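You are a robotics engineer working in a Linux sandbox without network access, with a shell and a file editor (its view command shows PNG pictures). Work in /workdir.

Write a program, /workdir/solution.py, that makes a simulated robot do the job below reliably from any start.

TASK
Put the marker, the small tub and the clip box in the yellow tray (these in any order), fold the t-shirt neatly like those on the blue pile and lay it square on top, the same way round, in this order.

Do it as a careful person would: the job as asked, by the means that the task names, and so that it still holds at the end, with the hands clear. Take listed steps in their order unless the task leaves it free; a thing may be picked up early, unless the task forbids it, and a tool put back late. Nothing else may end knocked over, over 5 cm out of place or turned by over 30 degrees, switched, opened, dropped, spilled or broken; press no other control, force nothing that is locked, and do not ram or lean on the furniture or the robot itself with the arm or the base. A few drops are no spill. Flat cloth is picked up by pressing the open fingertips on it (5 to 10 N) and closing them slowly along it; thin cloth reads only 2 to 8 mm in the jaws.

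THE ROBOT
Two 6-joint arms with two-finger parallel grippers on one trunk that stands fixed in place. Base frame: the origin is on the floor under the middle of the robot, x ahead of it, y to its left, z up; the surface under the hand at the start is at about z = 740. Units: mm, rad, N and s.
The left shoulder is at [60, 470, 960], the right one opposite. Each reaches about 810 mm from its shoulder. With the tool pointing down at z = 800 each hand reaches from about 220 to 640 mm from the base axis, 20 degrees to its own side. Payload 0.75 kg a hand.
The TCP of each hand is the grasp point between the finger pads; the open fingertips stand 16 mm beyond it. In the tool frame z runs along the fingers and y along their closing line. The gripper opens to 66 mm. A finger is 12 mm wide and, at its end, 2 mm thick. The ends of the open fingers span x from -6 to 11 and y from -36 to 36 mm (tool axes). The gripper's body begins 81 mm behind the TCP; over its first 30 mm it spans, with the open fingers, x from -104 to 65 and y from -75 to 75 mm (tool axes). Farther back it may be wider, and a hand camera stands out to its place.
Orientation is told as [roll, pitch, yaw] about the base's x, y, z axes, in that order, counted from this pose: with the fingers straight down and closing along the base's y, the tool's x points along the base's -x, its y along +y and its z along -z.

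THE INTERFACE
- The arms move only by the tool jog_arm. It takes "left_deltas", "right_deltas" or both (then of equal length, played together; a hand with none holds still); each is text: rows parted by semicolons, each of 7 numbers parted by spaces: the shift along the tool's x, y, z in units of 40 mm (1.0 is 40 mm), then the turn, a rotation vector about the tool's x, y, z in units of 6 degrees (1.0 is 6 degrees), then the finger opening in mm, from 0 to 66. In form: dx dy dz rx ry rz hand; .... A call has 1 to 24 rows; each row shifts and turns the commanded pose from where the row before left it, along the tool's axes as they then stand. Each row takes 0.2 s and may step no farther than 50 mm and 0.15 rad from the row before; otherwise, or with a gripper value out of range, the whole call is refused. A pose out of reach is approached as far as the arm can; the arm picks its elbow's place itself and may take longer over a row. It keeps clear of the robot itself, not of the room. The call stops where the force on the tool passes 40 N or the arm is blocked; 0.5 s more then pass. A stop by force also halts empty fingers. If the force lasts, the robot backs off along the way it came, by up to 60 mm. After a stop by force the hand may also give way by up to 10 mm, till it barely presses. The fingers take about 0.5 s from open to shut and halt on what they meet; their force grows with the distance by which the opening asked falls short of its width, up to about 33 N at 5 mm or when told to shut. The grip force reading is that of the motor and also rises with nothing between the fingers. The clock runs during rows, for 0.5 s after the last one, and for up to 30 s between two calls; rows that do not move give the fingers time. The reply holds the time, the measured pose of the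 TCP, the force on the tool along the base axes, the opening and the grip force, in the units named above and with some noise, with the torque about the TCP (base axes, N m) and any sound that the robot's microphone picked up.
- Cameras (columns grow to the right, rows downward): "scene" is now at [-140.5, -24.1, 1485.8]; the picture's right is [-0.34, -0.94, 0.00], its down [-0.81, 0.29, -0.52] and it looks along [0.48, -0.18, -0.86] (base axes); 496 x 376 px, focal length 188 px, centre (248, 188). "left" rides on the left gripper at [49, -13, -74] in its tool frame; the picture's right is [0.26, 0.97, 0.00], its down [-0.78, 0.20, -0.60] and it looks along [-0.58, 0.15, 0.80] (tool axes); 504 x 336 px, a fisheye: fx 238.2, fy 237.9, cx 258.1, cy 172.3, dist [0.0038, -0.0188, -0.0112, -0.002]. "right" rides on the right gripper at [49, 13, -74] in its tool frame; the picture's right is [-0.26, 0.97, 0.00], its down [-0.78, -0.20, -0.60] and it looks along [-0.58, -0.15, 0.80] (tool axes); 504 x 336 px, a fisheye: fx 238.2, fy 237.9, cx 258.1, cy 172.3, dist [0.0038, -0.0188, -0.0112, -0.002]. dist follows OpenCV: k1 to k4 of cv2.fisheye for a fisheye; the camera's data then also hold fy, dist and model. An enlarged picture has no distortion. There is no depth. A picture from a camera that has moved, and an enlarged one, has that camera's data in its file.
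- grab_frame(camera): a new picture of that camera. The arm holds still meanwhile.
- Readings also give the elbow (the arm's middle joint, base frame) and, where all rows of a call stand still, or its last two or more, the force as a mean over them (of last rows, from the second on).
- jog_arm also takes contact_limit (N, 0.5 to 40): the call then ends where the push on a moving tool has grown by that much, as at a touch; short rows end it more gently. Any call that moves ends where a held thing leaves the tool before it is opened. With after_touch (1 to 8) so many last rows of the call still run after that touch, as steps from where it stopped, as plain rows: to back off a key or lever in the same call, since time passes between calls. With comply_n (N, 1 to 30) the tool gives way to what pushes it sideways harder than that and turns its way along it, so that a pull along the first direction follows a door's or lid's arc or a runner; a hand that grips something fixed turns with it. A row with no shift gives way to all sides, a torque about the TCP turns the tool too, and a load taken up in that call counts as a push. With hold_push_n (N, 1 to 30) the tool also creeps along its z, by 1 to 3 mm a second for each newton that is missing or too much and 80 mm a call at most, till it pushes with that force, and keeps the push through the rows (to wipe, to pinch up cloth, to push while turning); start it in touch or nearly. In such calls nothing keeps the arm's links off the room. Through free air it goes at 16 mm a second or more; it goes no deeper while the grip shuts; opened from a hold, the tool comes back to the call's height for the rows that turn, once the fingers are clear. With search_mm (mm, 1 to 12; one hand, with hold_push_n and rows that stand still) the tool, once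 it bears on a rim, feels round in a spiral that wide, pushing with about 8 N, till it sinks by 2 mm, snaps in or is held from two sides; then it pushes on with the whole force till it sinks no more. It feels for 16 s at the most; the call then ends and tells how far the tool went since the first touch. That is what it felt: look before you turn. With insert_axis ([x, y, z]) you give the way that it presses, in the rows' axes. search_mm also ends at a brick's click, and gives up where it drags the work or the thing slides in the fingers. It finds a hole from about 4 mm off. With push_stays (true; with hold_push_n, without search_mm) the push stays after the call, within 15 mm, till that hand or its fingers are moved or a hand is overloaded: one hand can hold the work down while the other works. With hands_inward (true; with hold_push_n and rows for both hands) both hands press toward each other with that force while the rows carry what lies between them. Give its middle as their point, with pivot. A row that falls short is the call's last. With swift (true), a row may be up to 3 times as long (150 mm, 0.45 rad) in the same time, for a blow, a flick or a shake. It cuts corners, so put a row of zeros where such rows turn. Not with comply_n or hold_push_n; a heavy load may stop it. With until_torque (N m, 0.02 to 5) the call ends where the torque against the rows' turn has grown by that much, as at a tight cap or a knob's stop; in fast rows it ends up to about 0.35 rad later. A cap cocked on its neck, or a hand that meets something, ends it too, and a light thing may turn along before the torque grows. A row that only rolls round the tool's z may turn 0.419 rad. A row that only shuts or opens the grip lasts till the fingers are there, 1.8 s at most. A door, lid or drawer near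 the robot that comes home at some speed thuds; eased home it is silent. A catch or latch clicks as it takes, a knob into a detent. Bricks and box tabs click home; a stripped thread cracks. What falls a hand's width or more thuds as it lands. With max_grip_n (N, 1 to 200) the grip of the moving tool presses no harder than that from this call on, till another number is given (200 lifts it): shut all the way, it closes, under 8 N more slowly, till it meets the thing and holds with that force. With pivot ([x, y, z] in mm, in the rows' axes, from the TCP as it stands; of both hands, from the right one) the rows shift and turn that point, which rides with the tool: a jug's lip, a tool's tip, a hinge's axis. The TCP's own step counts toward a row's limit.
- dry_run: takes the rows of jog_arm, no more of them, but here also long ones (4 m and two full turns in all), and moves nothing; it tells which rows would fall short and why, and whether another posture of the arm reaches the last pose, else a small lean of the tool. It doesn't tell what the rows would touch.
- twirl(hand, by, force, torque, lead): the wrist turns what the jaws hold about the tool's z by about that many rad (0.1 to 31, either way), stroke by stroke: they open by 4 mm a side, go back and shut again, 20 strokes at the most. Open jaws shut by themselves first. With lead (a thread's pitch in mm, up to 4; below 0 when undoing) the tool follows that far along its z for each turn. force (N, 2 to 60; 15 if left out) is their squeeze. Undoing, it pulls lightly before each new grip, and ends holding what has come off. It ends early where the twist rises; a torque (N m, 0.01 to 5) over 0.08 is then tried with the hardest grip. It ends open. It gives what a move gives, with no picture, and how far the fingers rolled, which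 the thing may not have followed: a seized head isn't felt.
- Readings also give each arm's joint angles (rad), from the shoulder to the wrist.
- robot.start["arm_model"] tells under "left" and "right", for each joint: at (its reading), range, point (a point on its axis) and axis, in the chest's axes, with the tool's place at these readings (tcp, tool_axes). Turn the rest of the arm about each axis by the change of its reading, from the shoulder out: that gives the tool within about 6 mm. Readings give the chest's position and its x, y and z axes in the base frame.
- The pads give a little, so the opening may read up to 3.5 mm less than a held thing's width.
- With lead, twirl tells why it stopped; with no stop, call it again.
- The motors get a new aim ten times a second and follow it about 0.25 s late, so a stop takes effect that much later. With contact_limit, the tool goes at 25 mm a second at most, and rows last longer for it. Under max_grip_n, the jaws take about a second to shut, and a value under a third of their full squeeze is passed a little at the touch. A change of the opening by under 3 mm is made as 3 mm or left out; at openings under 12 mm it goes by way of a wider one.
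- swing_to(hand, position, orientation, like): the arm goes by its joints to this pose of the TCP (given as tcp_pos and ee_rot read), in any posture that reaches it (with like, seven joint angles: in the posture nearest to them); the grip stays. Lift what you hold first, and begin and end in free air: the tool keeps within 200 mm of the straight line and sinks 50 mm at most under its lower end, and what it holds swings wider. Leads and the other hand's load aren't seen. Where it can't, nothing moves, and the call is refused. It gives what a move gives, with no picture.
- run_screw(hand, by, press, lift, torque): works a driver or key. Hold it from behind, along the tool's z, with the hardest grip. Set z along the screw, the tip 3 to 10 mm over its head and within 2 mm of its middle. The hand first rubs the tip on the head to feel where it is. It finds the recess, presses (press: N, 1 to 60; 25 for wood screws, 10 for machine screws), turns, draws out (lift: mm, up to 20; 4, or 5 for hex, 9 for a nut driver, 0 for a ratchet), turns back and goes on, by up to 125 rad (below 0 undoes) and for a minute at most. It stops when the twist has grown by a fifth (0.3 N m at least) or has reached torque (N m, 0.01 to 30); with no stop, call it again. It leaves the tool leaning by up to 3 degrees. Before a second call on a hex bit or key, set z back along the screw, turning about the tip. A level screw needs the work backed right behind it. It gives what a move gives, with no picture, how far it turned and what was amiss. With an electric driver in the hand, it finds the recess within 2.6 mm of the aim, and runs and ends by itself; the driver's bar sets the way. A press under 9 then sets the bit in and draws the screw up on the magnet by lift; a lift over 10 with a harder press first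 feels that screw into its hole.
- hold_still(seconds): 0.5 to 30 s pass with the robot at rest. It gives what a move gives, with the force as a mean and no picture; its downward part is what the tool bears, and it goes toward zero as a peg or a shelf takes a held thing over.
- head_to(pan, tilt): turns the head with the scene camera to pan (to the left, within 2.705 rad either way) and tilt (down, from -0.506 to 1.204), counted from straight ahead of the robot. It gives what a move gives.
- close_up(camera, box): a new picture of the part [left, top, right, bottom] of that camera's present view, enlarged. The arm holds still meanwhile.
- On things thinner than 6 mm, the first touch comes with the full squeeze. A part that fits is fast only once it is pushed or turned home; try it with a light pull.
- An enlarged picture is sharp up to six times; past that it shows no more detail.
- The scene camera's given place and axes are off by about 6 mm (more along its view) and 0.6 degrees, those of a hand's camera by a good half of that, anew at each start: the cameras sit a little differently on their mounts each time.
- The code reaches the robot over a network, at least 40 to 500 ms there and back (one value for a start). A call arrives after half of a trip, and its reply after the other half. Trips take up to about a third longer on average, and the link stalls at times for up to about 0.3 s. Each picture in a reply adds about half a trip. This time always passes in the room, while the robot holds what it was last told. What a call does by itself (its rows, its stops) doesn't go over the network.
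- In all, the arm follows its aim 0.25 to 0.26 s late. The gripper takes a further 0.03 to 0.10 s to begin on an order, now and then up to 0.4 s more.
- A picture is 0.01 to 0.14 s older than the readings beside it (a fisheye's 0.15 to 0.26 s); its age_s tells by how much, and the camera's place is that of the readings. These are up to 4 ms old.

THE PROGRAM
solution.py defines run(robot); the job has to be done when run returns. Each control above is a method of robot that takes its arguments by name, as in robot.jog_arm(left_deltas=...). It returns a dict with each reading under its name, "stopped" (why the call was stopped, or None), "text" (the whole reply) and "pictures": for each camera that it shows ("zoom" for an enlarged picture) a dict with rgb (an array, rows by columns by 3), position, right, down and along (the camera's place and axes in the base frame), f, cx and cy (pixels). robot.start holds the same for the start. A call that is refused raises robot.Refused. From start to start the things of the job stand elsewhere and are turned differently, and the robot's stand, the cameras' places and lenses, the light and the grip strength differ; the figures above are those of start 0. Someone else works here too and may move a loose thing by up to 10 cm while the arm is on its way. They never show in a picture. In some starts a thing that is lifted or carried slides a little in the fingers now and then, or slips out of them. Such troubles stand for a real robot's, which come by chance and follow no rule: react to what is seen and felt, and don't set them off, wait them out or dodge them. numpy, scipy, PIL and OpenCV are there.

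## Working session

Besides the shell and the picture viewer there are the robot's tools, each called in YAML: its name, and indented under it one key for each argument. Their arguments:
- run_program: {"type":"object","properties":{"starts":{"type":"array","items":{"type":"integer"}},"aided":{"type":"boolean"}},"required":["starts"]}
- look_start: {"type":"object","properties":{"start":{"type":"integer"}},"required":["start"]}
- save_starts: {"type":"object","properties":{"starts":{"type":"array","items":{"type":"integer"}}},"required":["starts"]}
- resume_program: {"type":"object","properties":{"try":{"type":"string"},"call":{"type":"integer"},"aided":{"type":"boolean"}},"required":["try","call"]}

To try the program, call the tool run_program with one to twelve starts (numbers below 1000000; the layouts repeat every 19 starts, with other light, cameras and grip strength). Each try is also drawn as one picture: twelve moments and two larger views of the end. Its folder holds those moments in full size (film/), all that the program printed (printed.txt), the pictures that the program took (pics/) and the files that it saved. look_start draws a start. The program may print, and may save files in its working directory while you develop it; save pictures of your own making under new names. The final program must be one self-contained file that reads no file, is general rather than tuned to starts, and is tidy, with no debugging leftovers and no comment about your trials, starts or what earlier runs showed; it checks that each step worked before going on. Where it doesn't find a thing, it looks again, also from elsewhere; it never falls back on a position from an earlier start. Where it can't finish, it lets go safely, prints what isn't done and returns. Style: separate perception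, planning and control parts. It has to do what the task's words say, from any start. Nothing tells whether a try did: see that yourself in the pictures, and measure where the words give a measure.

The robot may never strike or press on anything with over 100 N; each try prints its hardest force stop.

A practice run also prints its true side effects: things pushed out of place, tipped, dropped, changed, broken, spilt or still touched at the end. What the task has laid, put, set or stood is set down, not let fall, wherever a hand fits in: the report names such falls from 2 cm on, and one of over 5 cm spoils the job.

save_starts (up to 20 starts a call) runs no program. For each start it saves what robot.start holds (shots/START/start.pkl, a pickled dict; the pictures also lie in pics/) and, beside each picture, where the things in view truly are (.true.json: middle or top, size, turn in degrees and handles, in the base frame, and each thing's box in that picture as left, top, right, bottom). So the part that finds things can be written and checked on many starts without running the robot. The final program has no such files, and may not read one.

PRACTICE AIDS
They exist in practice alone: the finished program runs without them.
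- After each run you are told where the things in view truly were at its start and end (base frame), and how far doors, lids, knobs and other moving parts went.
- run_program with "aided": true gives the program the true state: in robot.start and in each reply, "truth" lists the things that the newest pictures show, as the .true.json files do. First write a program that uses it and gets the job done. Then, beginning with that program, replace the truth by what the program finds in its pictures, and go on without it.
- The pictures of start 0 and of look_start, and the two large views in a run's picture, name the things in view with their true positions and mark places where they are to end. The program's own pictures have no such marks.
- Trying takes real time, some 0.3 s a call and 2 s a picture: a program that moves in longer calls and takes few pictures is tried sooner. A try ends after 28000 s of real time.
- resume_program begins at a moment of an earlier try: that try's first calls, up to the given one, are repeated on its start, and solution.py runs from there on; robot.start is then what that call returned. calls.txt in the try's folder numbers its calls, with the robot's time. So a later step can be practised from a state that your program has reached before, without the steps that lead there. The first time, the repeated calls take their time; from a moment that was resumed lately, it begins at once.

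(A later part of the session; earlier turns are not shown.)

```bash
cd /workdir && cat p/b1_things.py p/b2_cloth.py p/d_ctl.py
```

```text
# ---------------------------------------------------------------- perception: the tray and the small things

@dataclass(frozen=True)
class Kind:
    """A thing known by the hue of its coloured part: a block with round corners, longest along u."""
    name: str
    hues: tuple
    size: tuple
    corner: float
    heights: tuple

    def coloured(self, rgb, cast=0.0):
        hue, saturation, value = channels(cv2.cvtColor(balanced(rgb), cv2.COLOR_RGB2HSV))
        return ((hue - cast - self.hues[0]) % 360 < self.hues[1] - self.hues[0]) & (saturation > 0.58) & (value > 30)

    def distance(self, frame, xy):
        """How far the points lie outside the thing."""
        beyond = abs(frame.local(xy)) - vec(*self.size) / 2 + self.corner
        return norm(np.maximum(beyond, 0)) + np.minimum(beyond.max(-1), 0) - self.corner

    def extent(self, frame, eye, level):
        """How far the thing, seen from eye against the level, extends in each of the compass directions."""
        own = abs(COMPASS @ frame.axes.T) @ (vec(*self.size) / 2 - self.corner) + self.corner
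        scales = (eye[2] - level) / (eye[2] - TABLE - vec(*self.heights))
        return COMPASS @ eye[:2] + np.outer(scales, COMPASS @ (frame.origin - eye[:2]) + own).max(0)


COMPASS = toward(np.arange(0.0, 360.0, 10.0)).T
TRAY = Kind('tray', (34, 60), (220, 150), 10, (2, 30))
TUB = Kind('small tub', (100, 165), (50, 50), 25, (36, 47))
BOX = Kind('clip box', (10, 33), (70, 45), 1, (1, 28))
MARKER = Kind('marker', (-15, 9), (118, 14), 3, (3, 16))


def fit_outline(kind, camera, coloured):
    """The frame in which the thing best fits a patch of the coloured pixels, or None."""
    grid, level = Map((TABLE_FRONT - 30, TABLE_BACK), (-350, TABLE_LEFT + 50), 1.0), TABLE + np.mean(kind.heights)
    layers, covered = grid.sample(camera, np.dstack([coloured, is_dark(camera.rgb)]).astype(np.float32), level)
    hidden = cv2.dilate((~covered | (layers[..., 1] > 0.5)).astype(np.uint8), np.ones((7, 7)))
    mask = cv2.morphologyEx((covered & (layers[..., 0] > 0.5)).astype(np.uint8), cv2.MORPH_OPEN, np.ones((3, 3)))
    best, least, slender = None, 5.0, 3 * (kind.size[0] > 4 * kind.size[1])
    for blob in blobs(cv2.morphologyEx(mask, cv2.MORPH_CLOSE, np.ones((9, 9))), 0.25 * np.prod(kind.size))[:3]:
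        points = outline(grid, blob)
        outermost = points[np.argmax(points @ COMPASS.T, 0)]
        extent, cut_off = np.sum(outermost * COMPASS, 1) + 0.5, grid.read(hidden, outermost) > 0.5
        middle, long_way, _ = main_axis(grid.xy[blob])

        def misfit(values):
            x, y, angle, swell = values
            excess = kind.extent(Frame((x, y), angle), camera.position, level) + swell - extent
            return np.r_[np.where(cut_off & (excess > 0), 0.03 * excess, excess), swell, swell, slender * (angle - long_way - 90)]

        fit = least_squares(misfit, vec(*middle, long_way + 90, 0), loss='cauchy', f_scale=2.5)
        error = np.percentile(abs(fit.fun), 70) + 0.5 * abs(fit.x[3])
        if error < least and cut_off.mean() < 0.6:
            best, least = Frame(fit.x[:2], wrap(fit.x[2], 180)), error
    return best


def locate(kind, camera):
    """The frame of the thing in this picture, or None.  The light shifts its hue a little."""
    frames = (fit_outline(kind, camera, kind.coloured(camera.rgb, cast)) for cast in (0, -4, 3))
    return next(filter(None, frames), None)


def wall_offset(camera, wall):
    """How far beyond the frame's origin, along u, the camera above it sees the outside of the tray's rim."""
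    steps = np.arange(30.0, -30.0, -1.0)
    places = wall.place(np.stack(np.meshgrid(steps, (16, 24, 32)), -1))
    yellow = camera.read(TRAY.coloured(camera.rgb), np.insert(places, 2, TABLE + TRAY.heights[1], -1)).mean(0) > 0.5
    return steps[np.argmax(yellow)] if yellow.any() and not yellow[0] else 0.0


# ---------------------------------------------------------------- perception: cloth

SHIRT_LENGTH = 679.0
PRINT_LENGTH, PRINT_PLACE, PRINT_SLANT = 143.0, vec(-3.5, 189), 1.6
SHOULDER_LINE = np.array([(120, 140, 160, 180), (20, 30, 40, 51)])
PILE_HALF, PILE_LENGTH, PILE_HEIGHT = 143.0, 372.0, 39.0
TABLE_MAP = Map((170, TABLE_BACK), (TABLE_RIGHT, TABLE_LEFT + 25), 1.25)


def read_print(grid, ink, red, blue):
    """The shirt's frame if the ink is its chest print: a white word with a line of orange letters below it."""
    warmth = red / blue
    white = np.median(warmth[ink & (blue >= np.percentile(blue[ink], 75))])
    word = grid.xy[ink & (red > 0.6 * np.percentile(red[ink], 90)) & (warmth < 1.12 * white)]
    if len(word) * grid.step ** 2 < 800:
        return None
    middle, along, length = main_axis(word)
    letters = Frame(middle, along + 90).local(grid.xy[ink & (warmth >= np.percentile(warmth[ink], 88))])
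    angle = wrap(along + 90 + PRINT_SLANT + 180 * (np.median(letters[:, 1]) < 0))
    return Frame(middle, angle).moved(-PRINT_PLACE) if abs(length - PRINT_LENGTH) < 45 else None


def find_prints(grid, rgb):
    """The frames, with their origin between the collar's tips, of all shirts whose chest print is in view."""
    red, _, blue = channels(rgb) + 5
    frames = []
    for cloth in blobs(is_blue(rgb), 20000 / grid.step ** 2):
        ink = (ndimage.binary_erosion(ndimage.binary_fill_holes(cloth), iterations=6)
               & (red / blue > np.median((red / blue)[cloth]) + 0.2) & (red > 1.5 * np.median(red[cloth])))
        patches = blobs(cv2.dilate(ink.astype(np.uint8), np.ones((int(24 / grid.step),) * 2)), 5000 / grid.step ** 2)
        frames += [read_print(grid, ink & patch, red, blue) for patch in patches]
    return [frame for frame in frames if frame]


class Cloth:
    """The outline of the largest piece of blue cloth in a view from above."""

    def __init__(self, grid, rgb, ignore=False):
        self.grid = grid
        parts = blobs(is_blue(rgb) & ~np.asarray(ignore), 10000 / grid.step ** 2)
        if not parts:
            raise Failure('the t-shirt is not to be seen')
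        self.mask = ndimage.binary_fill_holes(parts[0])
        self.depth = grid.step * (ndimage.distance_transform_edt(self.mask) - ndimage.distance_transform_edt(~self.mask)
                                  - self.mask + 0.5)

    def inside(self, xy):
        """How far inside the outline the points lie."""
        return self.grid.read(self.depth, np.atleast_2d(xy))

    def end(self, frame, starts, way):
        """For each start (u, v), how far the cloth goes on from there in the direction way of the frame."""
        steps = np.arange(0.0, 600.0)
        return np.array([steps[np.argmax(self.inside(frame.place(start + np.outer(steps, way))) < 0)] for start in starts])

    def lower_edge(self, shirt):
        """The straight line that gives v along the cloth's lower edge for each u of the shirt's frame."""
        across = np.arange(-140.0, 141.0, 20.0)
        return np.poly1d(theilslopes(200 + self.end(shirt, [(u, 200) for u in across], (0, 1)), across, method='joint')[:2])

    def shoulder_droop(self, shirt):
        """How much lower than on a smooth shirt the outline of the shoulder runs, where the side is to be folded."""
        return np.max(150 - self.end(shirt, [(u, 150) for u in SHOULDER_LINE[0]], (0, -1)) - SHOULDER_LINE[1])

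    def outermost_hold(self, direction, opening, margin):
        """The place farthest out in the direction where both open fingertips stand that far within the cloth, and the yaw."""
        places = self.grid.xy[(self.depth > 9) & (self.depth < 60) & (self.grid.xy[..., 0] > TABLE_FRONT + 35)]
        best = (-np.inf,)
        for yaw in direction + np.arange(-90.0, 90.0, 5.0):
            spread = opening / 2 * toward(yaw + 90)
            depth = np.minimum(self.inside(places + spread), self.inside(places - spread))
            merit = places @ toward(direction) + 2 * np.minimum(depth, margin)
            best = max(best, (merit.max(), *places[np.argmax(merit)], yaw))
        return vec(*best[1:3]), best[3]


def clings(camera, tip, axes):
    """Whether cloth hangs from the open fingertips, which the camera sees against the bare table."""
    across, down = np.meshgrid(np.arange(-30.0, 31.0, 5.0), np.arange(0.0, 25.0, 8.0))
    return camera.read(is_blue(camera.rgb), tip + across[..., None] * axes[:, 1] - down[..., None] * vec(0, 0, 1)).mean() > 0.3


def hanging_skew(camera, left, right):
    """How much higher than the right hand the left one has to be for the edge of the cloth beside it to hang plumb."""
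    outward, depths, steps = unit((left - right) * (1, 1, 0)), np.arange(60.0, 301.0, 10.0), np.arange(110.0, -70.0, -1.0)
    blue = camera.read(is_blue(camera.rgb), left + steps[:, None] * outward - depths[:, None, None] * vec(0, 0, 1)) > 0.5
    found = blue.any(1) & ~blue[:, 0]
    if found.mean() < 0.6:
        return 0.0
    slope = theilslopes(steps[blue.argmax(1)][found], depths[found])[0]
    return np.clip(left[2] - right[2] - slope * norm(left - right), -30, 35)


# ---------------------------------------------------------------- control: the body

NO_TRIM = np.zeros(3), np.eye(3)


class Arm:
    """What one hand aims at, and the command that was last sent for it."""

    def __init__(self, hand):
        self.hand = hand
        self.tip, self.axes, self.yaw, self.tilt = None, None, 0.0, UPRIGHT
        self.opening = OPEN
        self.sent = None
        self.trim = NO_TRIM


class Body:
    """Moves the hands to true places and takes pictures with true cameras."""

    ROW_TIME = 0.2
    HEAD = (-0.15, 0.85)

    def __init__(self, robot):
        self.robot, self.state = robot, robot.start
        self.calibration = Calibration()
        self.arms = {hand: Arm(hand) for hand in HANDS}
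        self.scene = None
        for hand in HANDS:
            self.adopt(hand)

    # readings

    def reading(self, hand):
        axes = Rotation.from_euler('xyz', self.state[hand + '_ee_rot']).as_matrix() @ TOOL_DOWN
        return vec(*self.state[hand + '_tcp_pos']), axes

    def pose(self, hand):
        """The true fingertips and tool axes."""
        tcp, axes = self.reading(hand)
        matrix, shift = self.calibration.tool_error(hand, tcp, axes)
        return matrix @ (tcp + TCP_TO_TIP * axes[:, 2]) + shift, matrix @ axes

    def tip(self, hand):
        return self.pose(hand)[0]

    def width(self, hand):
        return self.state[hand + '_gripper_width']

    # pictures

    def look(self, centre, radius):
        """An enlarged scene picture of the table round centre."""
        if self.scene is None:
            self.state = self.robot.head_to(pan=self.HEAD[0], tilt=self.HEAD[1])
            self.scene = Camera(self.robot.grab_frame(camera='scene')['pictures']['scene'])
        point = centre if len(centre) == 3 else at(centre)
        size = vec(*self.scene.rgb.shape[1::-1])
        half = np.minimum(self.scene.focal[0] * radius / self.scene.local(point)[2] * size / size[0], size / 2)
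        middle = np.clip(self.scene.project(point), half, size - half)
        reply = self.robot.close_up(camera='scene', box=[int(v) for v in (*(middle - half), *(middle + half))])
        return Camera(reply['pictures']['zoom']).remounted(self.calibration.scene)

    def survey(self):
        return [self.look((560, y), 380) for y in (300, -100, -480, -780)]

    def look_from(self, hand):
        camera = Camera(self.robot.grab_frame(camera=hand)['pictures'][hand]).remounted(self.calibration.mount[hand])
        return camera.carried(*self.calibration.tool_error(hand, *self.reading(hand)))

    # motion

    def command(self, hand, tip, axes):
        """The pose to send, so that the soft arm comes to rest with its fingertips at tip."""
        tcp = tip - TCP_TO_TIP * axes[:, 2]
        matrix, shift = self.calibration.tool_error(hand, tcp, axes)
        sag = 0.02 * max(norm(tcp[:2] - SHOULDER[hand][:2]) - 280, 0)
        trim = self.arms[hand].trim
        tcp = matrix.T @ (tcp - shift) + vec(0, 0, sag) + trim[0]
        return tcp, within_reach(hand, tcp, trim[1] @ matrix.T @ axes)

    def adopt(self, hand, turned=True):
        """Takes the place where the hand has got to as its aim and its command."""
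        arm = self.arms[hand]
        tcp, axes = self.reading(hand)
        arm.tip, true_axes = self.pose(hand)
        arm.sent = (tcp, axes if turned else arm.sent[1])
        arm.trim = (np.zeros(3), np.eye(3) if turned else arm.trim[1])
        if turned:
            arm.axes, (arm.yaw, arm.tilt) = true_axes, yaw_and_tilt(true_axes, arm.yaw)

    def send(self, rows, **options):
        """rows: for each hand a list of (tcp, axes, opening).  Tells whether all of them ran."""
        for first in range(0, len(next(iter(rows.values()))), 24):
            texts, turning = {}, {}
            for hand, track in rows.items():
                arm, lines = self.arms[hand], []
                turning[hand] = norm(spin_of(arm.sent[1].T @ track[first:first + 24][-1][1])) > 2
                for tcp, axes, opening in track[first:first + 24]:
                    step = arm.sent[1].T @ (tcp - arm.sent[0]) / 40, spin_of(arm.sent[1].T @ axes) / 6
                    lines.append(' '.join(f'{v:.5f}' for v in (*step[0], *step[1], opening)))
                    arm.sent, arm.opening = (tcp, axes), opening
                texts[hand + '_deltas'] = ';'.join(lines)
            self.state = self.robot.jog_arm(**texts, **options)
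            if self.state['stopped']:
                for hand in rows:
                    self.adopt(hand, turning[hand] or 'measured' in self.state['stopped'])
                return False
            if 'hand out of reach' in self.state['text'] and 'hold_push_n' not in options:
                for hand in rows:
                    self.adopt(hand)
                self.resync(rows)
                return all(norm(self.reading(hand)[0] - track[-1][0]) < 20 for hand, track in rows.items())
        return True

    def move(self, paths, speed=240.0, opening=None, exact=False, **options):
        """paths: for each hand equally many way points (tip, yaw, tilt); yaw and tilt may be left out.
        Unless they are exact, the hands lean as the reach needs it."""
        swift = speed > 245 and not options
        longest, widest = (145.0, 25.0) if swift else (48.0, 8.3)
        rows = {hand: [] for hand in paths}
        for points in zip(*paths.values()):
            last = {hand: rows[hand][-1] if rows[hand] else self.arms[hand].sent for hand in paths}
            legs = {hand: self.leg(hand, last[hand], exact, *point) for hand, point in zip(paths, points)}
            count = int(np.ceil(max(leg[0] for leg in legs.values()) / (speed * self.ROW_TIME) + 1e-6))
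            while True:
                tracks = {hand: [leg[1](k / count) for k in range(1, count + 1)] for hand, leg in legs.items()}
                excess = 0.0
                for hand, track in tracks.items():
                    poses = [last[hand]] + track
                    for a, b in zip(poses, poses[1:]):
                        excess = max(excess, norm(b[0] - a[0]) / longest, norm(spin_of(a[1].T @ b[1])) / widest)
                if excess <= 1:
                    break
                if count > 200:
                    raise Failure('no smooth path for the hands')
                count = int(np.ceil(count * excess))
            for hand, track in tracks.items():
                rows[hand] += [(*pose, self.arms[hand].opening if opening is None else opening) for pose in track]
        return self.send(rows, **(dict(swift=True) if swift else options))

    def travel(self, paths, speed, **options):
        """Moves through free air.  Hands that are stopped go on once more, slowly, from the nearest way point."""
        if self.move(paths, speed, **options):
            return True
        nearest = np.argmin(sum(norm(np.array([point[0] for point in path]) - self.tip(hand)) for hand, path in paths.items()))
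        return self.move({hand: path[nearest:] for hand, path in paths.items()}, 140, **options)

    def leg(self, hand, last, exact, tip, yaw=None, tilt=None):
        """Makes the way point the hand's aim; gives the way's length and the command along it."""
        arm = self.arms[hand]
        start = vec(*arm.tip, arm.yaw, *arm.tilt)
        end = vec(*tip, arm.yaw if yaw is None else yaw, *(arm.tilt if tilt is None else tilt))

        def pose(aim):
            return aim[:3], tool_axes(aim[3], aim[4:]) if exact else tool_pose(hand, aim[:3], aim[3], aim[4:])

        def along(part):
            tcp, axes = self.command(hand, *pose(start + (end - start) * part))
            return tcp + leftover[0] * (1 - part), spin(leftover[1] * (1 - part)) @ axes

        first = self.command(hand, *pose(start))
        leftover = last[0] - first[0], spin_of(last[1] @ first[1].T)
        (arm.tip, arm.axes), arm.yaw, arm.tilt = pose(end), end[3], end[4:]
        return norm(end[:3] - start[:3]), along

    def shift(self, hands, by, **options):
        return self.move({hand: [(self.arms[hand].tip + by,)] for hand in hands}, **options)

    def settle(self, hands, within=3.0, tries=2):
        """Trims the commands until the hands stand where they aim."""
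        for _ in range(tries):
            off = []
            for hand in hands:
                arm = self.arms[hand]
                tip, axes = self.pose(hand)
                turn = spin_of(arm.axes @ axes.T)
                if norm(arm.tip - tip) > within or norm(turn) > 0.5 * within:
                    arm.trim = (limited(arm.trim[0] + arm.tip - tip, 30),
                                spin(limited(spin_of(spin(turn) @ arm.trim[1]), 4)))
                    off.append(hand)
            if not off:
                return
            self.shift(off, np.zeros(3))

    def resync(self, hands, posture=None):
        """Sends the pose anew as a whole, since pressing or falling short leaves the robot's own command unknown."""
        for hand in hands:
            tcp, axes = self.arms[hand].sent
            orientation = Rotation.from_matrix(axes @ TOOL_DOWN).as_euler('xyz')
            try:
                self.state = self.robot.swing_to(hand=hand, position=tcp.tolist(), orientation=orientation.tolist(),
                                                 like=posture or self.state[hand + '_joint angles'])
            except self.robot.Refused:
                self.adopt(hand)

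    def swing(self, hand, tip, yaw):
        """Goes by the joints, into the posture with the elbow up and the forearm unrolled."""
        arm = self.arms[hand]
        arm.tip, arm.yaw, arm.tilt, arm.trim = tip, yaw, UPRIGHT, NO_TRIM
        arm.axes = tool_pose(hand, tip, yaw)
        arm.sent = self.command(hand, tip, arm.axes)
        self.resync([hand], [float(-SIDE[hand] * np.radians(azimuth(hand, tip))), 0.0, 0.0, 1.4, 0.0, 1.6, 0.0])

    def fingers(self, hands, opening=None, rows=2, **options):
        """Rows that stand still, while the fingers go to the opening or keep theirs."""
        done = self.send({hand: [(*self.arms[hand].sent, self.arms[hand].opening if opening is None else opening)] * rows
                          for hand in hands}, **options)
        if done and 'hold_push_n' in options:
            for hand in hands:
                self.adopt(hand, turned=False)
        return done

    def approach(self, holds, height):
        """Goes quickly to that height over the holds, with their openings."""
        for hand, hold in holds.items():
            self.arms[hand].opening = hold.opening
        self.travel({hand: [hold.above(height)] for hand, hold in holds.items()}, 450)

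    def above(self, holds, height, **options):
        return self.move({hand: [hold.above(height)] for hand, hold in holds.items()}, **options)

    def down(self, hands):
        """Straight down, in the tools' axes."""
        return unit(sum(self.arms[hand].axes.T @ vec(0, 0, -1) for hand in hands)).tolist()

    def drag(self, starts, ends, height, push):
        """Presses the fingertips on what lies at that height at the starts, and draws it to the ends."""
        hands = list(starts)
        self.approach(starts, height + 130)
        self.above(starts, height + 26)
        self.settle(hands)
        self.above(starts, height - 1, speed=100)
        self.fingers(hands, rows=4, hold_push_n=push, insert_axis=self.down(hands))
        if all(abs(self.tip(hand)[2] - TABLE - height) < 14 for hand in hands):
            self.move({hand: [(at(hold.xy, self.arms[hand].tip[2] - TABLE), hold.yaw)] for hand, hold in ends.items()},
                      speed=120, hold_push_n=push, insert_axis=self.down(hands))
        for hand in hands:
            self.adopt(hand, turned=False)
        self.shift(hands, vec(0, 0, 120))
        self.resync(hands)

    # hands out of the way, calibration

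    def park(self, aside=(), hands=HANDS):
        """Takes the hands out of the camera's way; those named go beside the trunk."""
        rests = {hand: (vec(130, 720 * SIDE[hand], 1070), 50 * SIDE[hand]) if hand in aside
                 else (vec(340, 480 * SIDE[hand], 980), 0) for hand in hands}
        away = {hand: [(*rest, UPRIGHT)] for hand, rest in rests.items() if norm(self.tip(hand) - rest[0]) > 40}
        for hand in away:
            self.arms[hand].trim = NO_TRIM
        if away:
            self.travel(away, 500)
        for hand in away:
            if norm(self.tip(hand) - rests[hand][0]) > 60:
                self.swing(hand, *rests[hand])

    def calibrate(self):
        """Looks at the table with all three cameras; the stands are (x, y, z, yaw, lean) of the left hand."""
        stands = [(350, 400, 985, 0, 0), (550, 300, 985, 50, 0), (550, 300, 985, -70, 0), (570, 170, 985, -35, 25),
                  (330, 150, 985, -30, 0), (450, 300, 940, 0, -20), (650, 400, 965, 0, 20)]
        for hand in HANDS:
            self.swing(hand, vec(130, 720 * SIDE[hand], 1070), 50 * SIDE[hand])
        views, shots = self.survey(), []
        for lower in (0, 40):
            for x, y, z, yaw, lean in stands:
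                tips = {hand: vec(x, y * SIDE[hand], z - lower) for hand in HANDS}
                self.move({hand: [(tip, yaw * SIDE[hand], lean * toward(azimuth(hand, tip)))] for hand, tip in tips.items()}, speed=400)
                self.fingers(HANDS, OPEN)
                shots += [(hand, *self.reading(hand), self.look_from(hand)) for hand in HANDS]
            if self.calibration.solve(views, shots):
                return self.park()
        raise Failure('the cameras do not agree on where the table is')
```

```bash
cd /workdir && cat p/e_steps.py
```

```text
# ---------------------------------------------------------------- control: the tray and the small things

class Tidying:
    """Fills the tray, and slides it out of the shirt's way and back."""

    def __init__(self, body):
        self.body = body
        self.home = None

    def find(self, kind, near=(520, 180), radius=450):
        """Looks with the scene camera, then with the hands out of its way, then with the left hand's camera."""
        body = self.body
        frame = locate(kind, body.look(near, radius))
        if frame:
            return frame
        body.shift([LEFT], vec(0, 0, max(TABLE + 150 - body.tip(LEFT)[2], 0)))
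        body.park(aside=[LEFT])
        for xy in ((480, 200), (700, 380), (650, -50)):
            frame = frame or locate(kind, body.look(xy, 400))
        for xy in ((420, 250), (600, 300), (600, 100), (420, 50)):
            if not frame:
                body.move({LEFT: [(at(xy, 260), -30, UPRIGHT)]}, speed=400)
                frame = locate(kind, body.look_from(LEFT))
        if not frame:
            raise Failure(f'the {kind.name} is not to be seen')
        return frame

    def hover(self, item, frame, others):
        """Follows the thing from above until it has lain still for two looks; gives the grasp."""
        body, still = self.body, 0
        grasp = plan_grasp(item, frame, others)
        body.travel({LEFT: [grasp.above(160)]}, 450, opening=item.opening)
        for _ in range(8):
            if not still:
                body.move({LEFT: [grasp.above(90)]})
            body.fingers([LEFT])
            seen = locate(item.kind, body.look_from(LEFT)) or self.find(item.kind)
            still = still + 1 if seen.near(frame, 4 if still else 12, 180 if item.kind is TUB else 8, 180) else 0
            if not still:
                grasp = plan_grasp(item, seen, others)
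            else:
                grasp = replace(grasp, xy=grasp.xy + seen.origin - frame.origin)
            frame = seen
            if still == 2:
                break
        return grasp

    def holds(self, item):
        return abs(self.body.width(LEFT) - item.width) < 7

    def lower(self, grasp, over, height, speed):
        """Sets the hand right at the first height and lowers it to the second.  Tells whether nothing stopped it."""
        body = self.body
        body.move({LEFT: [grasp.above(over)]}, speed=150)
        body.settle([LEFT])
        if not body.move({LEFT: [grasp.above(height)]}, speed=speed):
            return False
        tip, axes = body.pose(LEFT)
        if tip[2] - TABLE - abs(axes[2, 1]) * body.width(LEFT) / 2 > height + 3:
            body.settle([LEFT], tries=1)
        return True

    def put_in(self, item, frame, others):
        """One try; whether it worked shows at the next look."""
        body = self.body
        grasp = self.hover(item, frame, others)
        if self.lower(grasp, item.kind.heights[1] + 22, item.height, 100):
            body.fingers([LEFT], 0, rows=1, max_grip_n=15)
        height = body.tip(LEFT)[2] - TABLE
        if self.holds(item) and body.move({LEFT: [grasp.above(height + 80)]}, speed=150):
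            goal = grasp
            with suppress(Failure):
                goal = plan_set_down(item, grasp, self.find(TRAY))
            if self.holds(item) and body.move({LEFT: [goal.above(height + 75)]}, speed=200) and self.holds(item):
                self.lower(goal, height + 42, height + TRAY_FLOOR - 2, 60)
        self.release()

    def release(self):
        body = self.body
        body.fingers([LEFT], min(body.width(LEFT) + 14, OPEN))
        arm = body.arms[LEFT]
        body.move({LEFT: [(arm.tip - 25 * arm.axes[:, 2],), (at(arm.tip - 25 * arm.axes[:, 2], 140),)]})
        body.park()

    def fill(self):
        for rounds_left in range(7, -1, -1):
            camera = self.body.look((520, 180), 450)
            places = {kind: locate(kind, camera) or self.find(kind) for kind in (TRAY, TUB, BOX, MARKER)}
            outside = [item for item in ITEMS if not lies_in(places[TRAY], item.kind, places[item.kind])]
            if not outside:
                return
            if rounds_left:
                frame = places.pop(outside[0].kind)
                self.put_in(outside[0], frame, places.items())
        raise Failure(f'the {outside[0].kind.name} could not be put in the tray')

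    def slide(self, goal):
        """Takes the tray by its left wall and slides it to the goal."""
        body = self.body
        for tries_left in range(4, -1, -1):
            tray = self.find(TRAY, self.find(TRAY).origin, 250)
            if tray.near(goal, 12, 5, 180):
                return
            if not tries_left:
                raise Failure('the tray does not go to its place')
            yaw = wrap(tray.angle - 45, 180) + 45
            wall = Frame(tray.origin, yaw).moved(TRAY_HANDLE)
            body.travel({LEFT: [(at(wall.origin, 130), yaw, UPRIGHT)]}, 400, opening=36)
            body.move({LEFT: [(at(wall.origin, 55),)]})
            body.fingers([LEFT])
            handle = wall.place((wall_offset(body.look_from(LEFT), wall) - 2, 0))
            body.move({LEFT: [(at(handle, 50),)]})
            body.settle([LEFT])
            if body.move({LEFT: [(at(handle, 12),)]}, speed=100):
                body.fingers([LEFT], 0, rows=1, max_grip_n=200)
                if 1 < body.width(LEFT) < 7:
                    body.move({LEFT: [(at(goal.place(TRAY_HANDLE), 14), goal.angle)]}, speed=120)
                    body.settle([LEFT], within=5, tries=1)
            self.release()

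    def clear_away(self):
        self.home = self.find(TRAY)
        self.slide(TRAY_ASIDE)

    def put_back(self):
        if not self.home:
            return
        way = np.linspace(TRAY_ASIDE.origin, self.home.origin, 30)
        if is_blue(TABLE_MAP.view([self.body.look((520, 180), 450)]))[tuple(TABLE_MAP.cell(way).T[::-1].astype(int))].sum() > 2:
            raise Failure('the t-shirt lies in its way')
        self.slide(self.home)


# ---------------------------------------------------------------- control: the pile

class Pile:
    """Keeps track of the pile by the print on top of it, draws it between the hands and pushes it back."""

    def __init__(self, body):
        self.body = body
        self.home = self.frame = None
        self.print_height, self.from_print = PILE_HEIGHT - 5, ((0, PILE_LENGTH / 2), 0.0)

    def prints(self, cameras):
        return find_prints(TABLE_MAP, TABLE_MAP.view(cameras, TABLE + self.print_height))

    def candidates(self, cameras):
        frames = [frame.moved(*self.from_print) for frame in self.prints(cameras)]
        return [frame for frame in frames if abs(wrap(frame.angle)) < 60]

    def find(self, near=None):
        """The pile's frame, with its origin in the middle."""
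        body = self.body
        body.park(aside=[RIGHT] if near is None or near[1] < -400 else [])
        found = [] if near is None else self.candidates([body.look(near, 320)])
        if not found:
            body.park(aside=HANDS)
            found = self.candidates(body.survey())
        if not found:
            raise Failure('the pile is not to be seen')
        self.frame = min(found, key=lambda frame: frame.origin[1])
        self.home = self.home or self.frame
        return self.frame

    def covered_by(self, shirt, height):
        """From now on the pile is known by the print of the shirt that lies on it."""
        self.print_height, self.from_print = height, (shirt.local(self.frame.origin), self.frame.angle - shirt.angle)

    def footprint(self, margin):
        return np.all(abs(self.frame.local(TABLE_MAP.xy)) < vec(PILE_HALF, PILE_LENGTH / 2) + margin, -1)

    def fetch(self):
        self.find(self.frame.origin)
        for tries in range(5):
            if self.frame.near(PILE_BETWEEN, *((15, 4) if tries < 2 else (25, 8))):
                return
            if tries < 4:
                both = self.frame.near(PILE_BETWEEN, 70, 45)
                grips = {LEFT: (90, 110), RIGHT: (-60, -70)} if both else {RIGHT: (106, 45)}
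                self.body.drag(*plan_drawing(self.frame, PILE_BETWEEN, grips), PILE_HEIGHT, 12)
                self.find(PILE_BETWEEN.origin)
        raise Failure('the pile does not come between the hands')

    def push(self, hand, path):
        body = self.body

        def pose(frame, back, height):
            return at(frame.place((back, 0)), height), frame.angle - 90, -28 * frame.axes[0]

        askew = max(abs(tool_pose(hand, *pose(frame, 0, 12))[2, 1]) for frame in path)
        body.travel({hand: [pose(path[0], 50, 180)]}, 450, opening=OPEN if askew < 0.08 else 14)
        body.move({hand: [pose(path[0], 42, 45)]})
        body.settle([hand], within=4)
        if body.move({hand: [pose(path[0], 40, 11)]}, speed=100):
            body.settle([hand], tries=1)
            body.move({hand: [pose(frame, 0, 10) for frame in path]}, speed=110)
        arm = body.arms[hand]
        body.move({hand: [(arm.tip + vec(*path[-1].axes[0] * 30, 8),), (arm.tip + vec(*path[-1].axes[0] * 45, 180),)]})

    def put_back(self):
        if not self.home:
            return
        self.find(self.frame.origin)
        for _ in range(6):
            way = self.frame.local(self.home.origin)
            if way[0] > -15 or norm(way) < 25:
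                break
            hand = LEFT if self.frame.origin[1] > -215 else RIGHT
            path, end = plan_push(self.frame, self.home, self.frame.origin[1] + 270 if hand == LEFT else 1000)
            self.push(hand, path)
            self.find(end.origin)
        if not self.frame.near(self.home, 40, 22):
            raise Failure('the pile is not back in its place')


# ---------------------------------------------------------------- control: the shirt

class Folding:
    """Shakes the shirt out, folds it across and lays it on the pile."""

    def __init__(self, body, pile):
        self.body, self.pile = body, pile

    def see(self, height, angle=None):
        """The cloth, and the shirt's frame if it lies face up with its collar toward about that angle."""
        body = self.body
        body.park()
        rgb = TABLE_MAP.view([body.look((500, y), 420) for y in (-300, 250)], TABLE + height)
        cloth = Cloth(TABLE_MAP, rgb, self.pile.footprint(25))
        for shirt in find_prints(TABLE_MAP, rgb) if angle else []:
            if abs(wrap(shirt.angle - angle)) < 35:
                return cloth, Frame(shirt.origin, angle + wrap(shirt.angle - angle))
        return cloth, None

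    def pinch(self, holds, enough, onward=None, clear=28, push=10):
        """Pinches the cloth up at the holds.  A hand that gets less than enough between its fingers tries again,
        by onward farther on.  Gives the holds as they were taken."""
        body, holds, hands = self.body, dict(holds), list(holds)
        body.approach(holds, 110)
        for tries_left, push in ((2, push), (1, 12), (0, 12)):
            body.above({hand: holds[hand] for hand in hands}, clear)
            body.settle(hands)
            body.above({hand: holds[hand] for hand in hands}, 2, speed=100)
            pressing = dict(hold_push_n=push, insert_axis=body.down(hands))
            for _ in range(3):
                before = {hand: body.tip(hand)[2] for hand in hands}
                body.fingers(hands, rows=3, **pressing)
                if all(body.state[hand + '_force'][2] > 0.6 * push or before[hand] - body.tip(hand)[2] < 1.5 for hand in hands):
                    break
            body.fingers(hands, 0, max_grip_n=200, **pressing)
            hands = [hand for hand in hands if body.width(hand) < enough[hand]]
            if not hands or not tries_left:
                break
            body.fingers(hands, 64)
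            body.shift(hands, vec(0, 0, clear), speed=80)
            body.resync(hands)
            for hand in hands:
                holds[hand] = replace(holds[hand], xy=holds[hand].xy + (onward or {}).get(hand, 0))
        body.shift(HANDS, vec(0, 0, LIFT), speed=80)
        body.resync(HANDS)
        self.check_hold()
        return holds

    def check_hold(self):
        if min(self.body.width(hand) for hand in HANDS) < 1.2:
            raise Mishap('the t-shirt is not in both hands')

    def carry(self, paths, speed, exact=True):
        done = self.body.travel(paths, speed, exact=exact)
        self.check_hold()
        if not done:
            raise Mishap('the hands were stopped with the t-shirt')

    def let_go(self, opening, away=(0, 0)):
        """Draws the fingers out of the cloth lengthwise, so that they do not scoop it up."""
        body = self.body
        body.fingers(HANDS, opening)
        clear = {hand: arm.tip - 45 * arm.axes[:, 2] + vec(*away, 15) for hand, arm in body.arms.items()}
        body.move({hand: [(tip,), (tip + vec(*away, 85),)] for hand, tip in clear.items()}, speed=200)

    def put_down(self):
        """Draws whatever the hands still hold onto the table and lays it down there."""
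        body = self.body
        for hand in HANDS:
            if body.width(hand) < 1.2:
                body.fingers([hand], 40)
                body.shift([hand], vec(0, 0, max(TABLE + 200 - body.tip(hand)[2], 0)))
        holding = [hand for hand in HANDS if body.arms[hand].opening == 0]
        if len(holding) == 1:
            body.park(hands=set(HANDS) - set(holding))
            side = SIDE[holding[0]]
            body.move({holding[0]: [(at((450, 150 * side), 660), 0, UPRIGHT), (at((620, 200 * side), 420),),
                                    (at((560, 300 * side), 200),)]})
        if holding:
            middle = np.mean([body.tip(hand) for hand in holding], 0)
            tips = {hand: body.tip(hand) + vec(np.clip(middle[0], 450, 560) - middle[0], 0, 0) for hand in holding}
            body.move({hand: [(tip, np.clip(body.arms[hand].yaw, *(azimuth(hand, tip) + vec(-120, 120))))] for hand, tip in tips.items()})
            floor = 90 if self.pile.frame and self.pile.frame.origin[1] > -450 else 50
            body.shift(holding, vec(0, 0, TABLE + floor - min(body.tip(hand)[2] for hand in holding)), speed=150)
            body.fingers(holding, 40)
            body.shift(holding, vec(0, 0, 140))

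    def shake_out(self):
        holds = self.pinch(plan_shaking_holds(self.see(4)[0]), {LEFT: 1.5, RIGHT: 1.5}, clear=35)
        for paths, speed in zip(plan_shaking(holds), (320, 240, 240)):
            self.carry(paths, speed, exact=False)
        self.let_go(40, (-8, 0))
        for hand in HANDS:
            tip, axes = self.body.pose(hand)
            if clings(self.body.look(tip, 150), tip, axes):
                self.body.move({hand: [(tip - (80, 0, 0), yaw, UPRIGHT) for yaw in (0, 70, -50)]})

    def smooth(self):
        """Draws the wrinkles out of the open shirt; gives its frame."""
        for tries_left in (2, 1, 0):
            cloth, shirt = self.see(4, 100)
            if not shirt:
                break
            hem = cloth.lower_edge(shirt)
            shorter_side = min(SMOOTHING_LINES, key=hem)
            lack = SHIRT_LENGTH - hem(shorter_side)
            if -25 < lack < (SMOOTH if tries_left else 70):
                return shirt
            if not tries_left or not 0 < lack < 130:
                break
            self.body.drag(*plan_smoothing(shirt, hem, shorter_side), 4, 8)
        raise Mishap('the t-shirt does not lie open and smooth')

    def fold_across(self, shirt):
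        turn, draw = plan_cross_fold(shirt, self.pinch(plan_cross_holds(shirt), {LEFT: 2.8, RIGHT: 2.8}))
        self.carry(turn, 220)
        self.body.fingers(HANDS)
        self.carry(draw, 170)
        self.let_go(22)

    def see_folded(self):
        """The cloth and the frame of the cross-folded shirt."""
        cloth, shirt = self.see(8, 180)
        if not shirt or abs(cloth.lower_edge(shirt)(0) - PILE_LENGTH) > 50:
            raise Mishap('the t-shirt is not folded across')
        return cloth, shirt

    def unpleat(self):
        """Draws out a pleat in the shoulder that is to be lifted."""
        for _ in range(2):
            cloth, shirt = self.see_folded()
            droop = cloth.shoulder_droop(shirt)
            if droop < 12.5:
                return
            self.body.drag(*plan_unpleating(shirt, droop), 8, 8)

    def lay_on_pile(self):
        body, pile = self.body, self.pile
        cloth, shirt = self.see_folded()
        fold = cloth.lower_edge(shirt)
        inward = {LEFT: -8 * shirt.axes[1], RIGHT: 18 * shirt.axes[1]}
        holds = self.pinch(plan_side_holds(shirt, fold), {LEFT: 2.6, RIGHT: 4.4}, inward, push=12)
        self.carry(plan_laying(shirt, fold, holds, pile.frame)[0], 200)
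        body.fingers(HANDS, rows=3)
        left, right = (body.tip(hand) for hand in HANDS)
        skew = hanging_skew(body.look(left - (0, 0, 170), 280), left, right)
        _, turn, *laying = plan_laying(shirt, fold, holds, pile.frame, skew)
        self.carry(turn, 200)
        body.fingers(HANDS, rows=3)
        for leg in laying:
            self.carry(leg, 155)
        self.let_go(22, 10 * pile.frame.axes[0])
        body.park()
        height = PILE_HEIGHT + 20
        rgb = TABLE_MAP.view([body.look(at(pile.frame.origin, height), 320)], TABLE + height)
        for laid in find_prints(TABLE_MAP, rgb):
            pile.covered_by(laid, height)
            if pile.frame.near(laid.moved((0, PILE_LENGTH / 2)), 30, 10):
                return
        raise Failure('the t-shirt does not lie square on the pile')

    def run(self):
        for tries_left in (2, 1, 0):
            try:
                self.shake_out()
                self.fold_across(self.smooth())
                self.unpleat()
                break
            except Mishap:
                if not tries_left:
                    raise
                self.put_down()
        self.pile.fetch()
        self.lay_on_pile()


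# ---------------------------------------------------------------- control: the job

def run(robot):
    body = Body(robot)
    tidying, pile = Tidying(body), Pile(body)
    folding = Folding(body, pile)

    def attempt(what, *steps):
        try:
            for step in steps:
                step()
            return True
        except (Failure, robot.Refused) as trouble:
            print(f'Not done: {what} ({trouble}).')
            with suppress(Failure, robot.Refused):
                folding.put_down()
                body.park()
            return False

    if attempt('the three things are not all in the tray, and the t-shirt is not folded', body.calibrate, tidying.fill):
        attempt('the t-shirt is not folded neatly on the pile', pile.find, tidying.clear_away, folding.run)
        attempt('the pile is not where it stood', pile.put_back)
        attempt('the filled tray is not where it stood', tidying.put_back, tidying.fill)
```

```bash
cd /workdir && cat p/x_dbg.py p/x_var.py; cat tmp/fin.py; cat tmp/lv.py; cat meas.py; ls runs/038_start103 runs/038_start103/* | head -80
```

```text
import time, pickle, os
IDS={0: [354.1, 222.8, 1072.1, 329.2, -130.4, 1048.8], 1: [305.0, 737.0, 983.3, 329.9, -128.7, 998.6], 2: [450.2, 300.6, 998.9, 283.9, -59.3, 1045.0], 3: [367.2, 200.7, 1031.5, 277.9, -83.5, 1074.4], 4: [417.5, 282.0, 1011.6, 330.4, -127.6, 1036.7], 5: [369.7, 194.3, 1008.8, 335.3, -113.4, 996.2], 6: [356.6, 218.8, 1002.2, 281.6, -70.2, 1080.9], 7: [385.3, 249.2, 1050.6, 282.7, -64.9, 1040.4], 8: [260.1, 128.5, 1080.5, 341.7, -92.0, 995.2], 9: [378.4, 177.3, 1003.9, 341.7, -93.5, 1040.7], 10: [356.9, 217.4, 1002.0, 279.7, -76.4, 1082.1], 11: [301.1, 187.9, 1089.4, 337.8, -105.3, 1031.4], 12: [359.2, 214.0, 1019.8, 341.0, -95.0, 1002.4], 13: [307.2, 177.3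, 1090.3, 282.4, -65.7, 1086.2], 14: [358.5, 216.1, 993.2, 344.2, -82.5, 996.6], 15: [362.2, 208.7, 1004.9, 335.0, -114.7, 1001.7], 16: [406.9, 212.5, 993.4, 343.2, -87.0, 1009.6], 17: [354.7, 221.9, 1019.4, 278.6, -80.2, 1084.8], 18: [300.9, 744.0, 1068.7, 333.3, -119.1, 985.3]}
import builtins
_LOG=open('log.txt','w'); _T0=time.time(); _N=[0]
np.set_printoptions(precision=1,suppress=True,linewidth=200)
def log(*a): builtins.print(*a,file=_LOG,flush=True)
def start_id(robot):
    v=np.array(robot.start['left_tcp_pos']+robot.start['right_tcp_pos'])
    return min(IDS,key=lambda i:np.linalg.norm(v-IDS[i]))
_send=Body.send
def _logged(s,rows,**o):
    ok=_send(s,rows,**o); r=s.state
    ex=[l for l in r['text'].split('\n') if 'reach' in l or 'sound' in l or 'heard' in l]
    log(f"  #{s.robot.n} t={r['t']:.1f} r={time.time()-_T0:.0f} n={len(next(iter(rows.values())))}",{k:v for k,v in o.items()},*[f"{h[0].upper()}{s.tip(h).round()} e{(s.tip(h)-s.arms[h].tip).round()} a{spin_of(s.pose(h)[1]@s.arms[h].axes.T).round()} F{np.round(r[h+'_force'])} w{s.width(h)}" for h in rows],r['stopped'] or '',*ex)
    return ok
Body.send=_logged
class Spy:
    def __init__(s,r): s.r=r; s.truth=r.start.get('truth'); s.n=0
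    def __getattr__(s,k):
        f=getattr(s.r,k)
        if k in('start','Refused'): return f
        def g(**kw):
            s.n+=1; o=f(**kw)
            if 'hand out of reach' in o.get('text',''): log('SHORT',s.n,[l for l in o['text'].split('\n') if 'reach' in l])
            if k in('grab_frame','close_up'): s.truth=o.get('truth')
            return o
        return g
_init=Body.__init__
Body.__init__=lambda s,r:_init(s,Spy(r))
def truth(b,name,key='centre'):
    for t in b.robot.truth or []:
        if t['name']==name and key in t: return t
def save(name,obj):
    _N[0]+=1; fn=f'm{_N[0]:02d}_{name}'
    if isinstance(obj,np.ndarray): cv2.imwrite(fn+'.png',obj[:,:,::-1])
    else: pickle.dump(obj,open(fn+'.pkl','wb'))
def note(b,name):
    log('##',name,'call',b.robot.n,'t',b.state['t'],'real',round(time.time()-_T0))
def show(x):
    if isinstance(x,Frame): return f'F({x.origin[0]:.0f},{x.origin[1]:.0f};{x.angle:.1f})'
    if isinstance(x,(tuple,list)): return '('+', '.join(map(show,x))+')'
    if isinstance(x,dict): return '{'+', '.join(f'{k}:{show(v)}' for k,v in x.items())+'}'
    if isinstance(x,(Kind,)): return x.name
    if isinstance(x,Item): return x.kind.name
    if isinstance(x,float): return f'{x:.1f}'
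    if isinstance(x,np.poly1d): return f'{x(0):.1f} {x(-150):.0f} {x(150):.0f}'
    if isinstance(x,Hold): return f'H({x.xy[0]:.0f},{x.xy[1]:.0f};{x.yaw:.0f};{x.tilt.round()})'
    return str(x)[:90]
def trace(cls,name,after=None,args=True):
    f=getattr(cls,name)
    def g(s,*a,**k):
        b=getattr(s,'body',s); note(b,f'{cls.__name__}.{name} '+(show(a) if args else ''))
        try: o=f(s,*a,**k)
        except Exception as e:
            log('!!',cls.__name__,name,repr(e)); raise
        log('=>',name,show(o))
        if after: after(s,b,o,*a)
        return o
    setattr(cls,name,g)
_look=Body.look; LOOKS=[]
def _keep(s,c,r):
    cam=_look(s,c,r); LOOKS.append(dict(cam=cam.__dict__,truth=s.robot.truth)); return cam
Body.look=_keep
def piles(b):
    P=sorted([t for t in b.robot.truth or [] if t['name'].startswith('folded')],key=lambda t:-t['centre'][2])
    log('PILE',[(t['centre'],t['yaw']+90) for t in P])
def _seen(s,b,o,*a):
    save('see',LOOKS[-2:]); 
    if DRAW: save('top',WIDE.view([as_cam(l) for l in LOOKS[-2:]],TABLE+a[0]))
def as_cam(l):
    c=object.__new__(Camera); c.__dict__.update(l['cam']); return c
WIDE=Map((170,940),(-640,560),1.5); DRAW=True
def _piled(s,b,o,*a): piles(b); save('pile',LOOKS[-1])
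trace(Body,'calibrate',lambda s,b,o:save('cal',(b.calibration.scene,b.calibration.arm,b.calibration.mount)))
for n in 'find hover fill slide'.split(): trace(Tidying,n)
trace(Tidying,'put_in',args=False)
trace(Pile,'find',_piled); trace(Body,'drag')
for n in 'push put_back'.split(): trace(Pile,n)
trace(Folding,'see',_seen)
for n in 'pinch shake_out smooth fold_across see_folded unpleat put_down lay_on_pile'.split(): trace(Folding,n)
_covered=Pile.covered_by
def _cov(s,shirt,h):
    save('final',LOOKS[-1]); log('LAID',show(shirt),'print in pile frame',s.frame.local(shirt.origin)+vec(0,186),round(shirt.angle-s.frame.angle,1)); _covered(s,shirt,h)
Pile.covered_by=_cov
_hs=hanging_skew
def hanging_skew(c,l,r):
    o=_hs(c,l,r); save('mid',dict(LOOKS[-1],tips={LEFT:l,RIGHT:r})); log('SKEW',round(o,1),'dz',round(l[2]-r[2],1)); return o
_wo=wall_offset
def wall_offset(c,w):
    o=_wo(c,w); save('wall',dict(cam=c.__dict__,truth=None,wall=(w.origin,w.angle))); log('WALL',o); return o
_run=run
def run(robot):
    if 'variant' in globals(): variant(start_id(robot))
    _run(robot); log('END',round(time.time()-_T0))
_carry=Folding.carry
def carry(s,paths,speed,**k):
    _carry(s,paths,speed,**k)
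    if speed==155: s.body.look(at(s.pile.frame.place((-40,100)),150),300); save('phang',LOOKS[-1]['cam']['rgb']); save('stage',dict(LOOKS[-1],pile=(s.pile.frame.origin,s.pile.frame.angle),tips={h:s.body.tip(h) for h in HANDS}))
Folding.carry=carry
_sd=Cloth.shoulder_droop
def sd(s,sh):
    o=_sd(s,sh); log('DROOP',round(o,1)); return o
Cloth.shoulder_droop=sd
_le=Cloth.lower_edge
def le(s,sh):
    o=_le(s,sh); log('EDGE',show(o)); return o
Cloth.lower_edge=le
_cl=clings
def clings(*a):
    o=_cl(*a); log('CLINGS',o); return o
import sys; sys.path.insert(0,'.')
from meas import *
# fin.py RUN [starts]
run=sys.argv[1]
ds=sorted(glob.glob(f'runs/{run}*'),key=lambda d:int(re.findall(r'start(\d+)',d)[0]))
if len(sys.argv)>2: ds=[d for d in ds if re.findall(r'start(\d+)',d)[0] in sys.argv[2].split(',')]
ims=[];lab=[]
for d in ds:
    s=re.findall(r'start(\d+)',d)[0]
    f=glob.glob(d+'/m*_final.pkl')
    if not f: continue
    c,T=cam(f[-1]); P=[t for t in T if t['name'].startswith('folded')]
    t=[t for t in T if t['name']=='work t-shirt'][0]
    if P:
        p=max(P,key=lambda t:t['centre'][2])
        if p['centre'][2]<760: print('only bottom')
    else:
        last=[x for x in sorted(glob.glob(d+'/m*_pile.pkl')) if x<f[-1]][-1]
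        p=max([t for t in cam(last)[1] if t['name'].startswith('folded')],key=lambda t:t['centre'][2])
    fr=Frame(p['centre'][:2],p['yaw']+90); fr=Frame(fr.place((0,-186)),fr.angle)
    print(s,'top',t['top_z']-779,'corners',fr.local(t['corners']).round().tolist(),'own',fr.local(t['own_corners']).round().tolist())
    ims.append(box(framed(c,fr,792))); lab.append(s)
print(t)
cv2.imwrite('tmp/b.png',sheet(ims,4,lab))
import sys; sys.path.insert(0,'.')
from meas import *
np.set_printoptions(precision=0,suppress=True,linewidth=220)
R=[]
for run in sys.argv[1:]:
  for d in sorted(glob.glob(f'runs/{run}*')):
    s=int(re.findall(r'start(\d+)',d)[0]); T=open(d+'/log.txt').read()
    fin=glob.glob(d+'/m*_final.pkl')
    if not fin or 'SKEW' not in T: continue
    c,TT=cam(fin[-1]); P=[t for t in TT if t['name'].startswith('folded')]; t=[t for t in TT if t['name']=='work t-shirt'][0]
    P0=[x for x in cam([x for x in sorted(glob.glob(d+'/m*_pile.pkl')) if x<fin[-1]][-1])[1] if x['name'].startswith('folded')]
    if not P or max(x['centre'][2] for x in P)<760: P=P0
    p=max(P,key=lambda t:t['centre'][2]); fr=Frame(p['centre'][:2],p['yaw']+90); fr=Frame(fr.place((0,-186)),fr.angle)
    p0=max(P0,key=lambda t:t['centre'][2])
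    pre=T[:T.index('SKEW')]
    est=[float(x) for x in re.findall(r'=> find F\((.*?),(.*?);(.*?)\)',pre)[-1]]
    edge=re.findall(r'EDGE (.*)',pre)[-1] if 'EDGE' in pre else ''
    sk=re.search(r'SKEW (\S+) dz (\S+)',T)
    sh=[float(x) for x in re.findall(r'=> see_folded .*F\((.*?),(.*?);(.*?)\)',pre)[-1]] if '=> see_folded' in pre else None
    w=re.findall(r'w([\d.]+) R.* w([\d.]+)',pre)[-1]
    laid=re.search(r'print in pile frame (\[.*?\]) (\S+)',T)
    C=fr.local(t['corners'])
    R.append((s%19,d[5:],'near',C[[0,3],1],'far',C[[1,2],1],'neck',fr.local(t['neck']),'pile est',fr.local(est[:2])-(0,186),'moved',fr.local(p0['centre'])-(0,186),'edge',edge,'skew',sk[1],'w',w,'laid',laid[1],laid[2]))
for r in sorted(R,key=lambda r:r[:2]): print(*r)
import sys,glob,pickle,cv2,re,numpy as np
from viz import sheet
g={'__name__':'builtins'}
for f in 'a_base b_see b1_things b2_cloth'.split(): exec(open(f'p/{f}.py').read(),g)
globals().update(g)
def cam(f):
    d=pickle.load(open(f,'rb')); c=object.__new__(Camera); c.__dict__.update(d['cam']); return c,d['truth']
def framed(c,fr,z,U=(230,-230),V=(-70,440),s=1.):
    uv=np.stack(np.meshgrid(np.arange(U[0],U[1],-s),np.arange(V[0],V[1],s)),-1)
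    xy=fr.place(uv); px=c.project(np.dstack([xy,np.full(xy.shape[:2],z)])).astype(np.float32)-.5
    return cv2.remap(c.rgb,px,None,cv2.INTER_CUBIC)[:,:,::-1].copy()
def box(im,U=(230,-230),V=(-70,440),s=1.):
    o=im.copy()
    for d,col in ((0,(0,255,0)),(25,(0,0,255)),(-25,(0,0,255))):
        cv2.rectangle(o,(int((U[0]-143-d)/s),int((-d-V[0])/s)),(int((U[0]+143+d)/s),int((372+d-V[0])/s)),col,1)
    return cv2.addWeighted(o,.6,im,.4,0)
from viz import load
def zooms(d):
    cal=pickle.load(open(glob.glob(d+'/m01_cal.pkl')[0],'rb'))
    ts=[float(l.split()[1]) for l in open(d+'/calls.txt') if 'close_up' in l]
    fs=sorted(glob.glob(d+'/pics/*zoom.png'))
    assert len(ts)==len(fs),(len(ts),len(fs))
    return [(t,(lambda f=f:Camera(load(f)).remounted(cal[0]))) for t,f in zip(ts,fs)]
runs/038_start103/calls.txt
runs/038_start103/film.png
runs/038_start103/log.txt
runs/038_start103/m01_cal.pkl
runs/038_start103/m02_pile.pkl
runs/038_start103/m03_wall.pkl
runs/038_start103/m04_see.pkl
runs/038_start103/m05_top.png
runs/038_start103/m06_see.pkl
runs/038_start103/m07_top.png
runs/038_start103/m08_see.pkl
runs/038_start103/m09_top.png
runs/038_start103/m10_pile.pkl
runs/038_start103/m11_pile.pkl
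runs/038_start103/m12_see.pkl
runs/038_start103/m13_top.png
runs/038_start103/m14_mid.pkl
runs/038_start103/m15_phang.png
runs/038_start103/m16_stage.pkl
runs/038_start103/m17_phang.png
runs/038_start103/m18_stage.pkl
runs/038_start103/m19_phang.png
runs/038_start103/m20_stage.pkl
runs/038_start103/m21_phang.png
runs/038_start103/m22_stage.pkl
runs/038_start103/m23_final.pkl
runs/038_start103/m24_pile.pkl
runs/038_start103/m25_pile.pkl
runs/038_start103/m26_pile.pkl
runs/038_start103/m27_pile.pkl
runs/038_start103/m28_pile.pkl
runs/038_start103/m29_wall.pkl
runs/038_start103/printed.txt
runs/038_start103/solution.py

runs/038_start103:
calls.txt
film
film.png
log.txt
m01_cal.pkl
m02_pile.pkl
m03_wall.pkl
m04_see.pkl
m05_top.png
m06_see.pkl
m07_top.png
m08_see.pkl
m09_top.png
m10_pile.pkl
m11_pile.pkl
m12_see.pkl
m13_top.png
m14_mid.pkl
m15_phang.png
m16_stage.pkl
m17_phang.png
m18_stage.pkl
m19_phang.png
m20_stage.pkl
m21_phang.png
m22_stage.pkl
m23_final.pkl
m24_pile.pkl
m25_pile.pkl
m26_pile.pkl
m27_pile.pkl
m28_pile.pkl
m29_wall.pkl
pics
printed.txt
solution.py

runs/038_start103/film:
00_0s.png
01_19s.png
02_41s.png
03_63s.png
04_86s.png
05_104s.png
```

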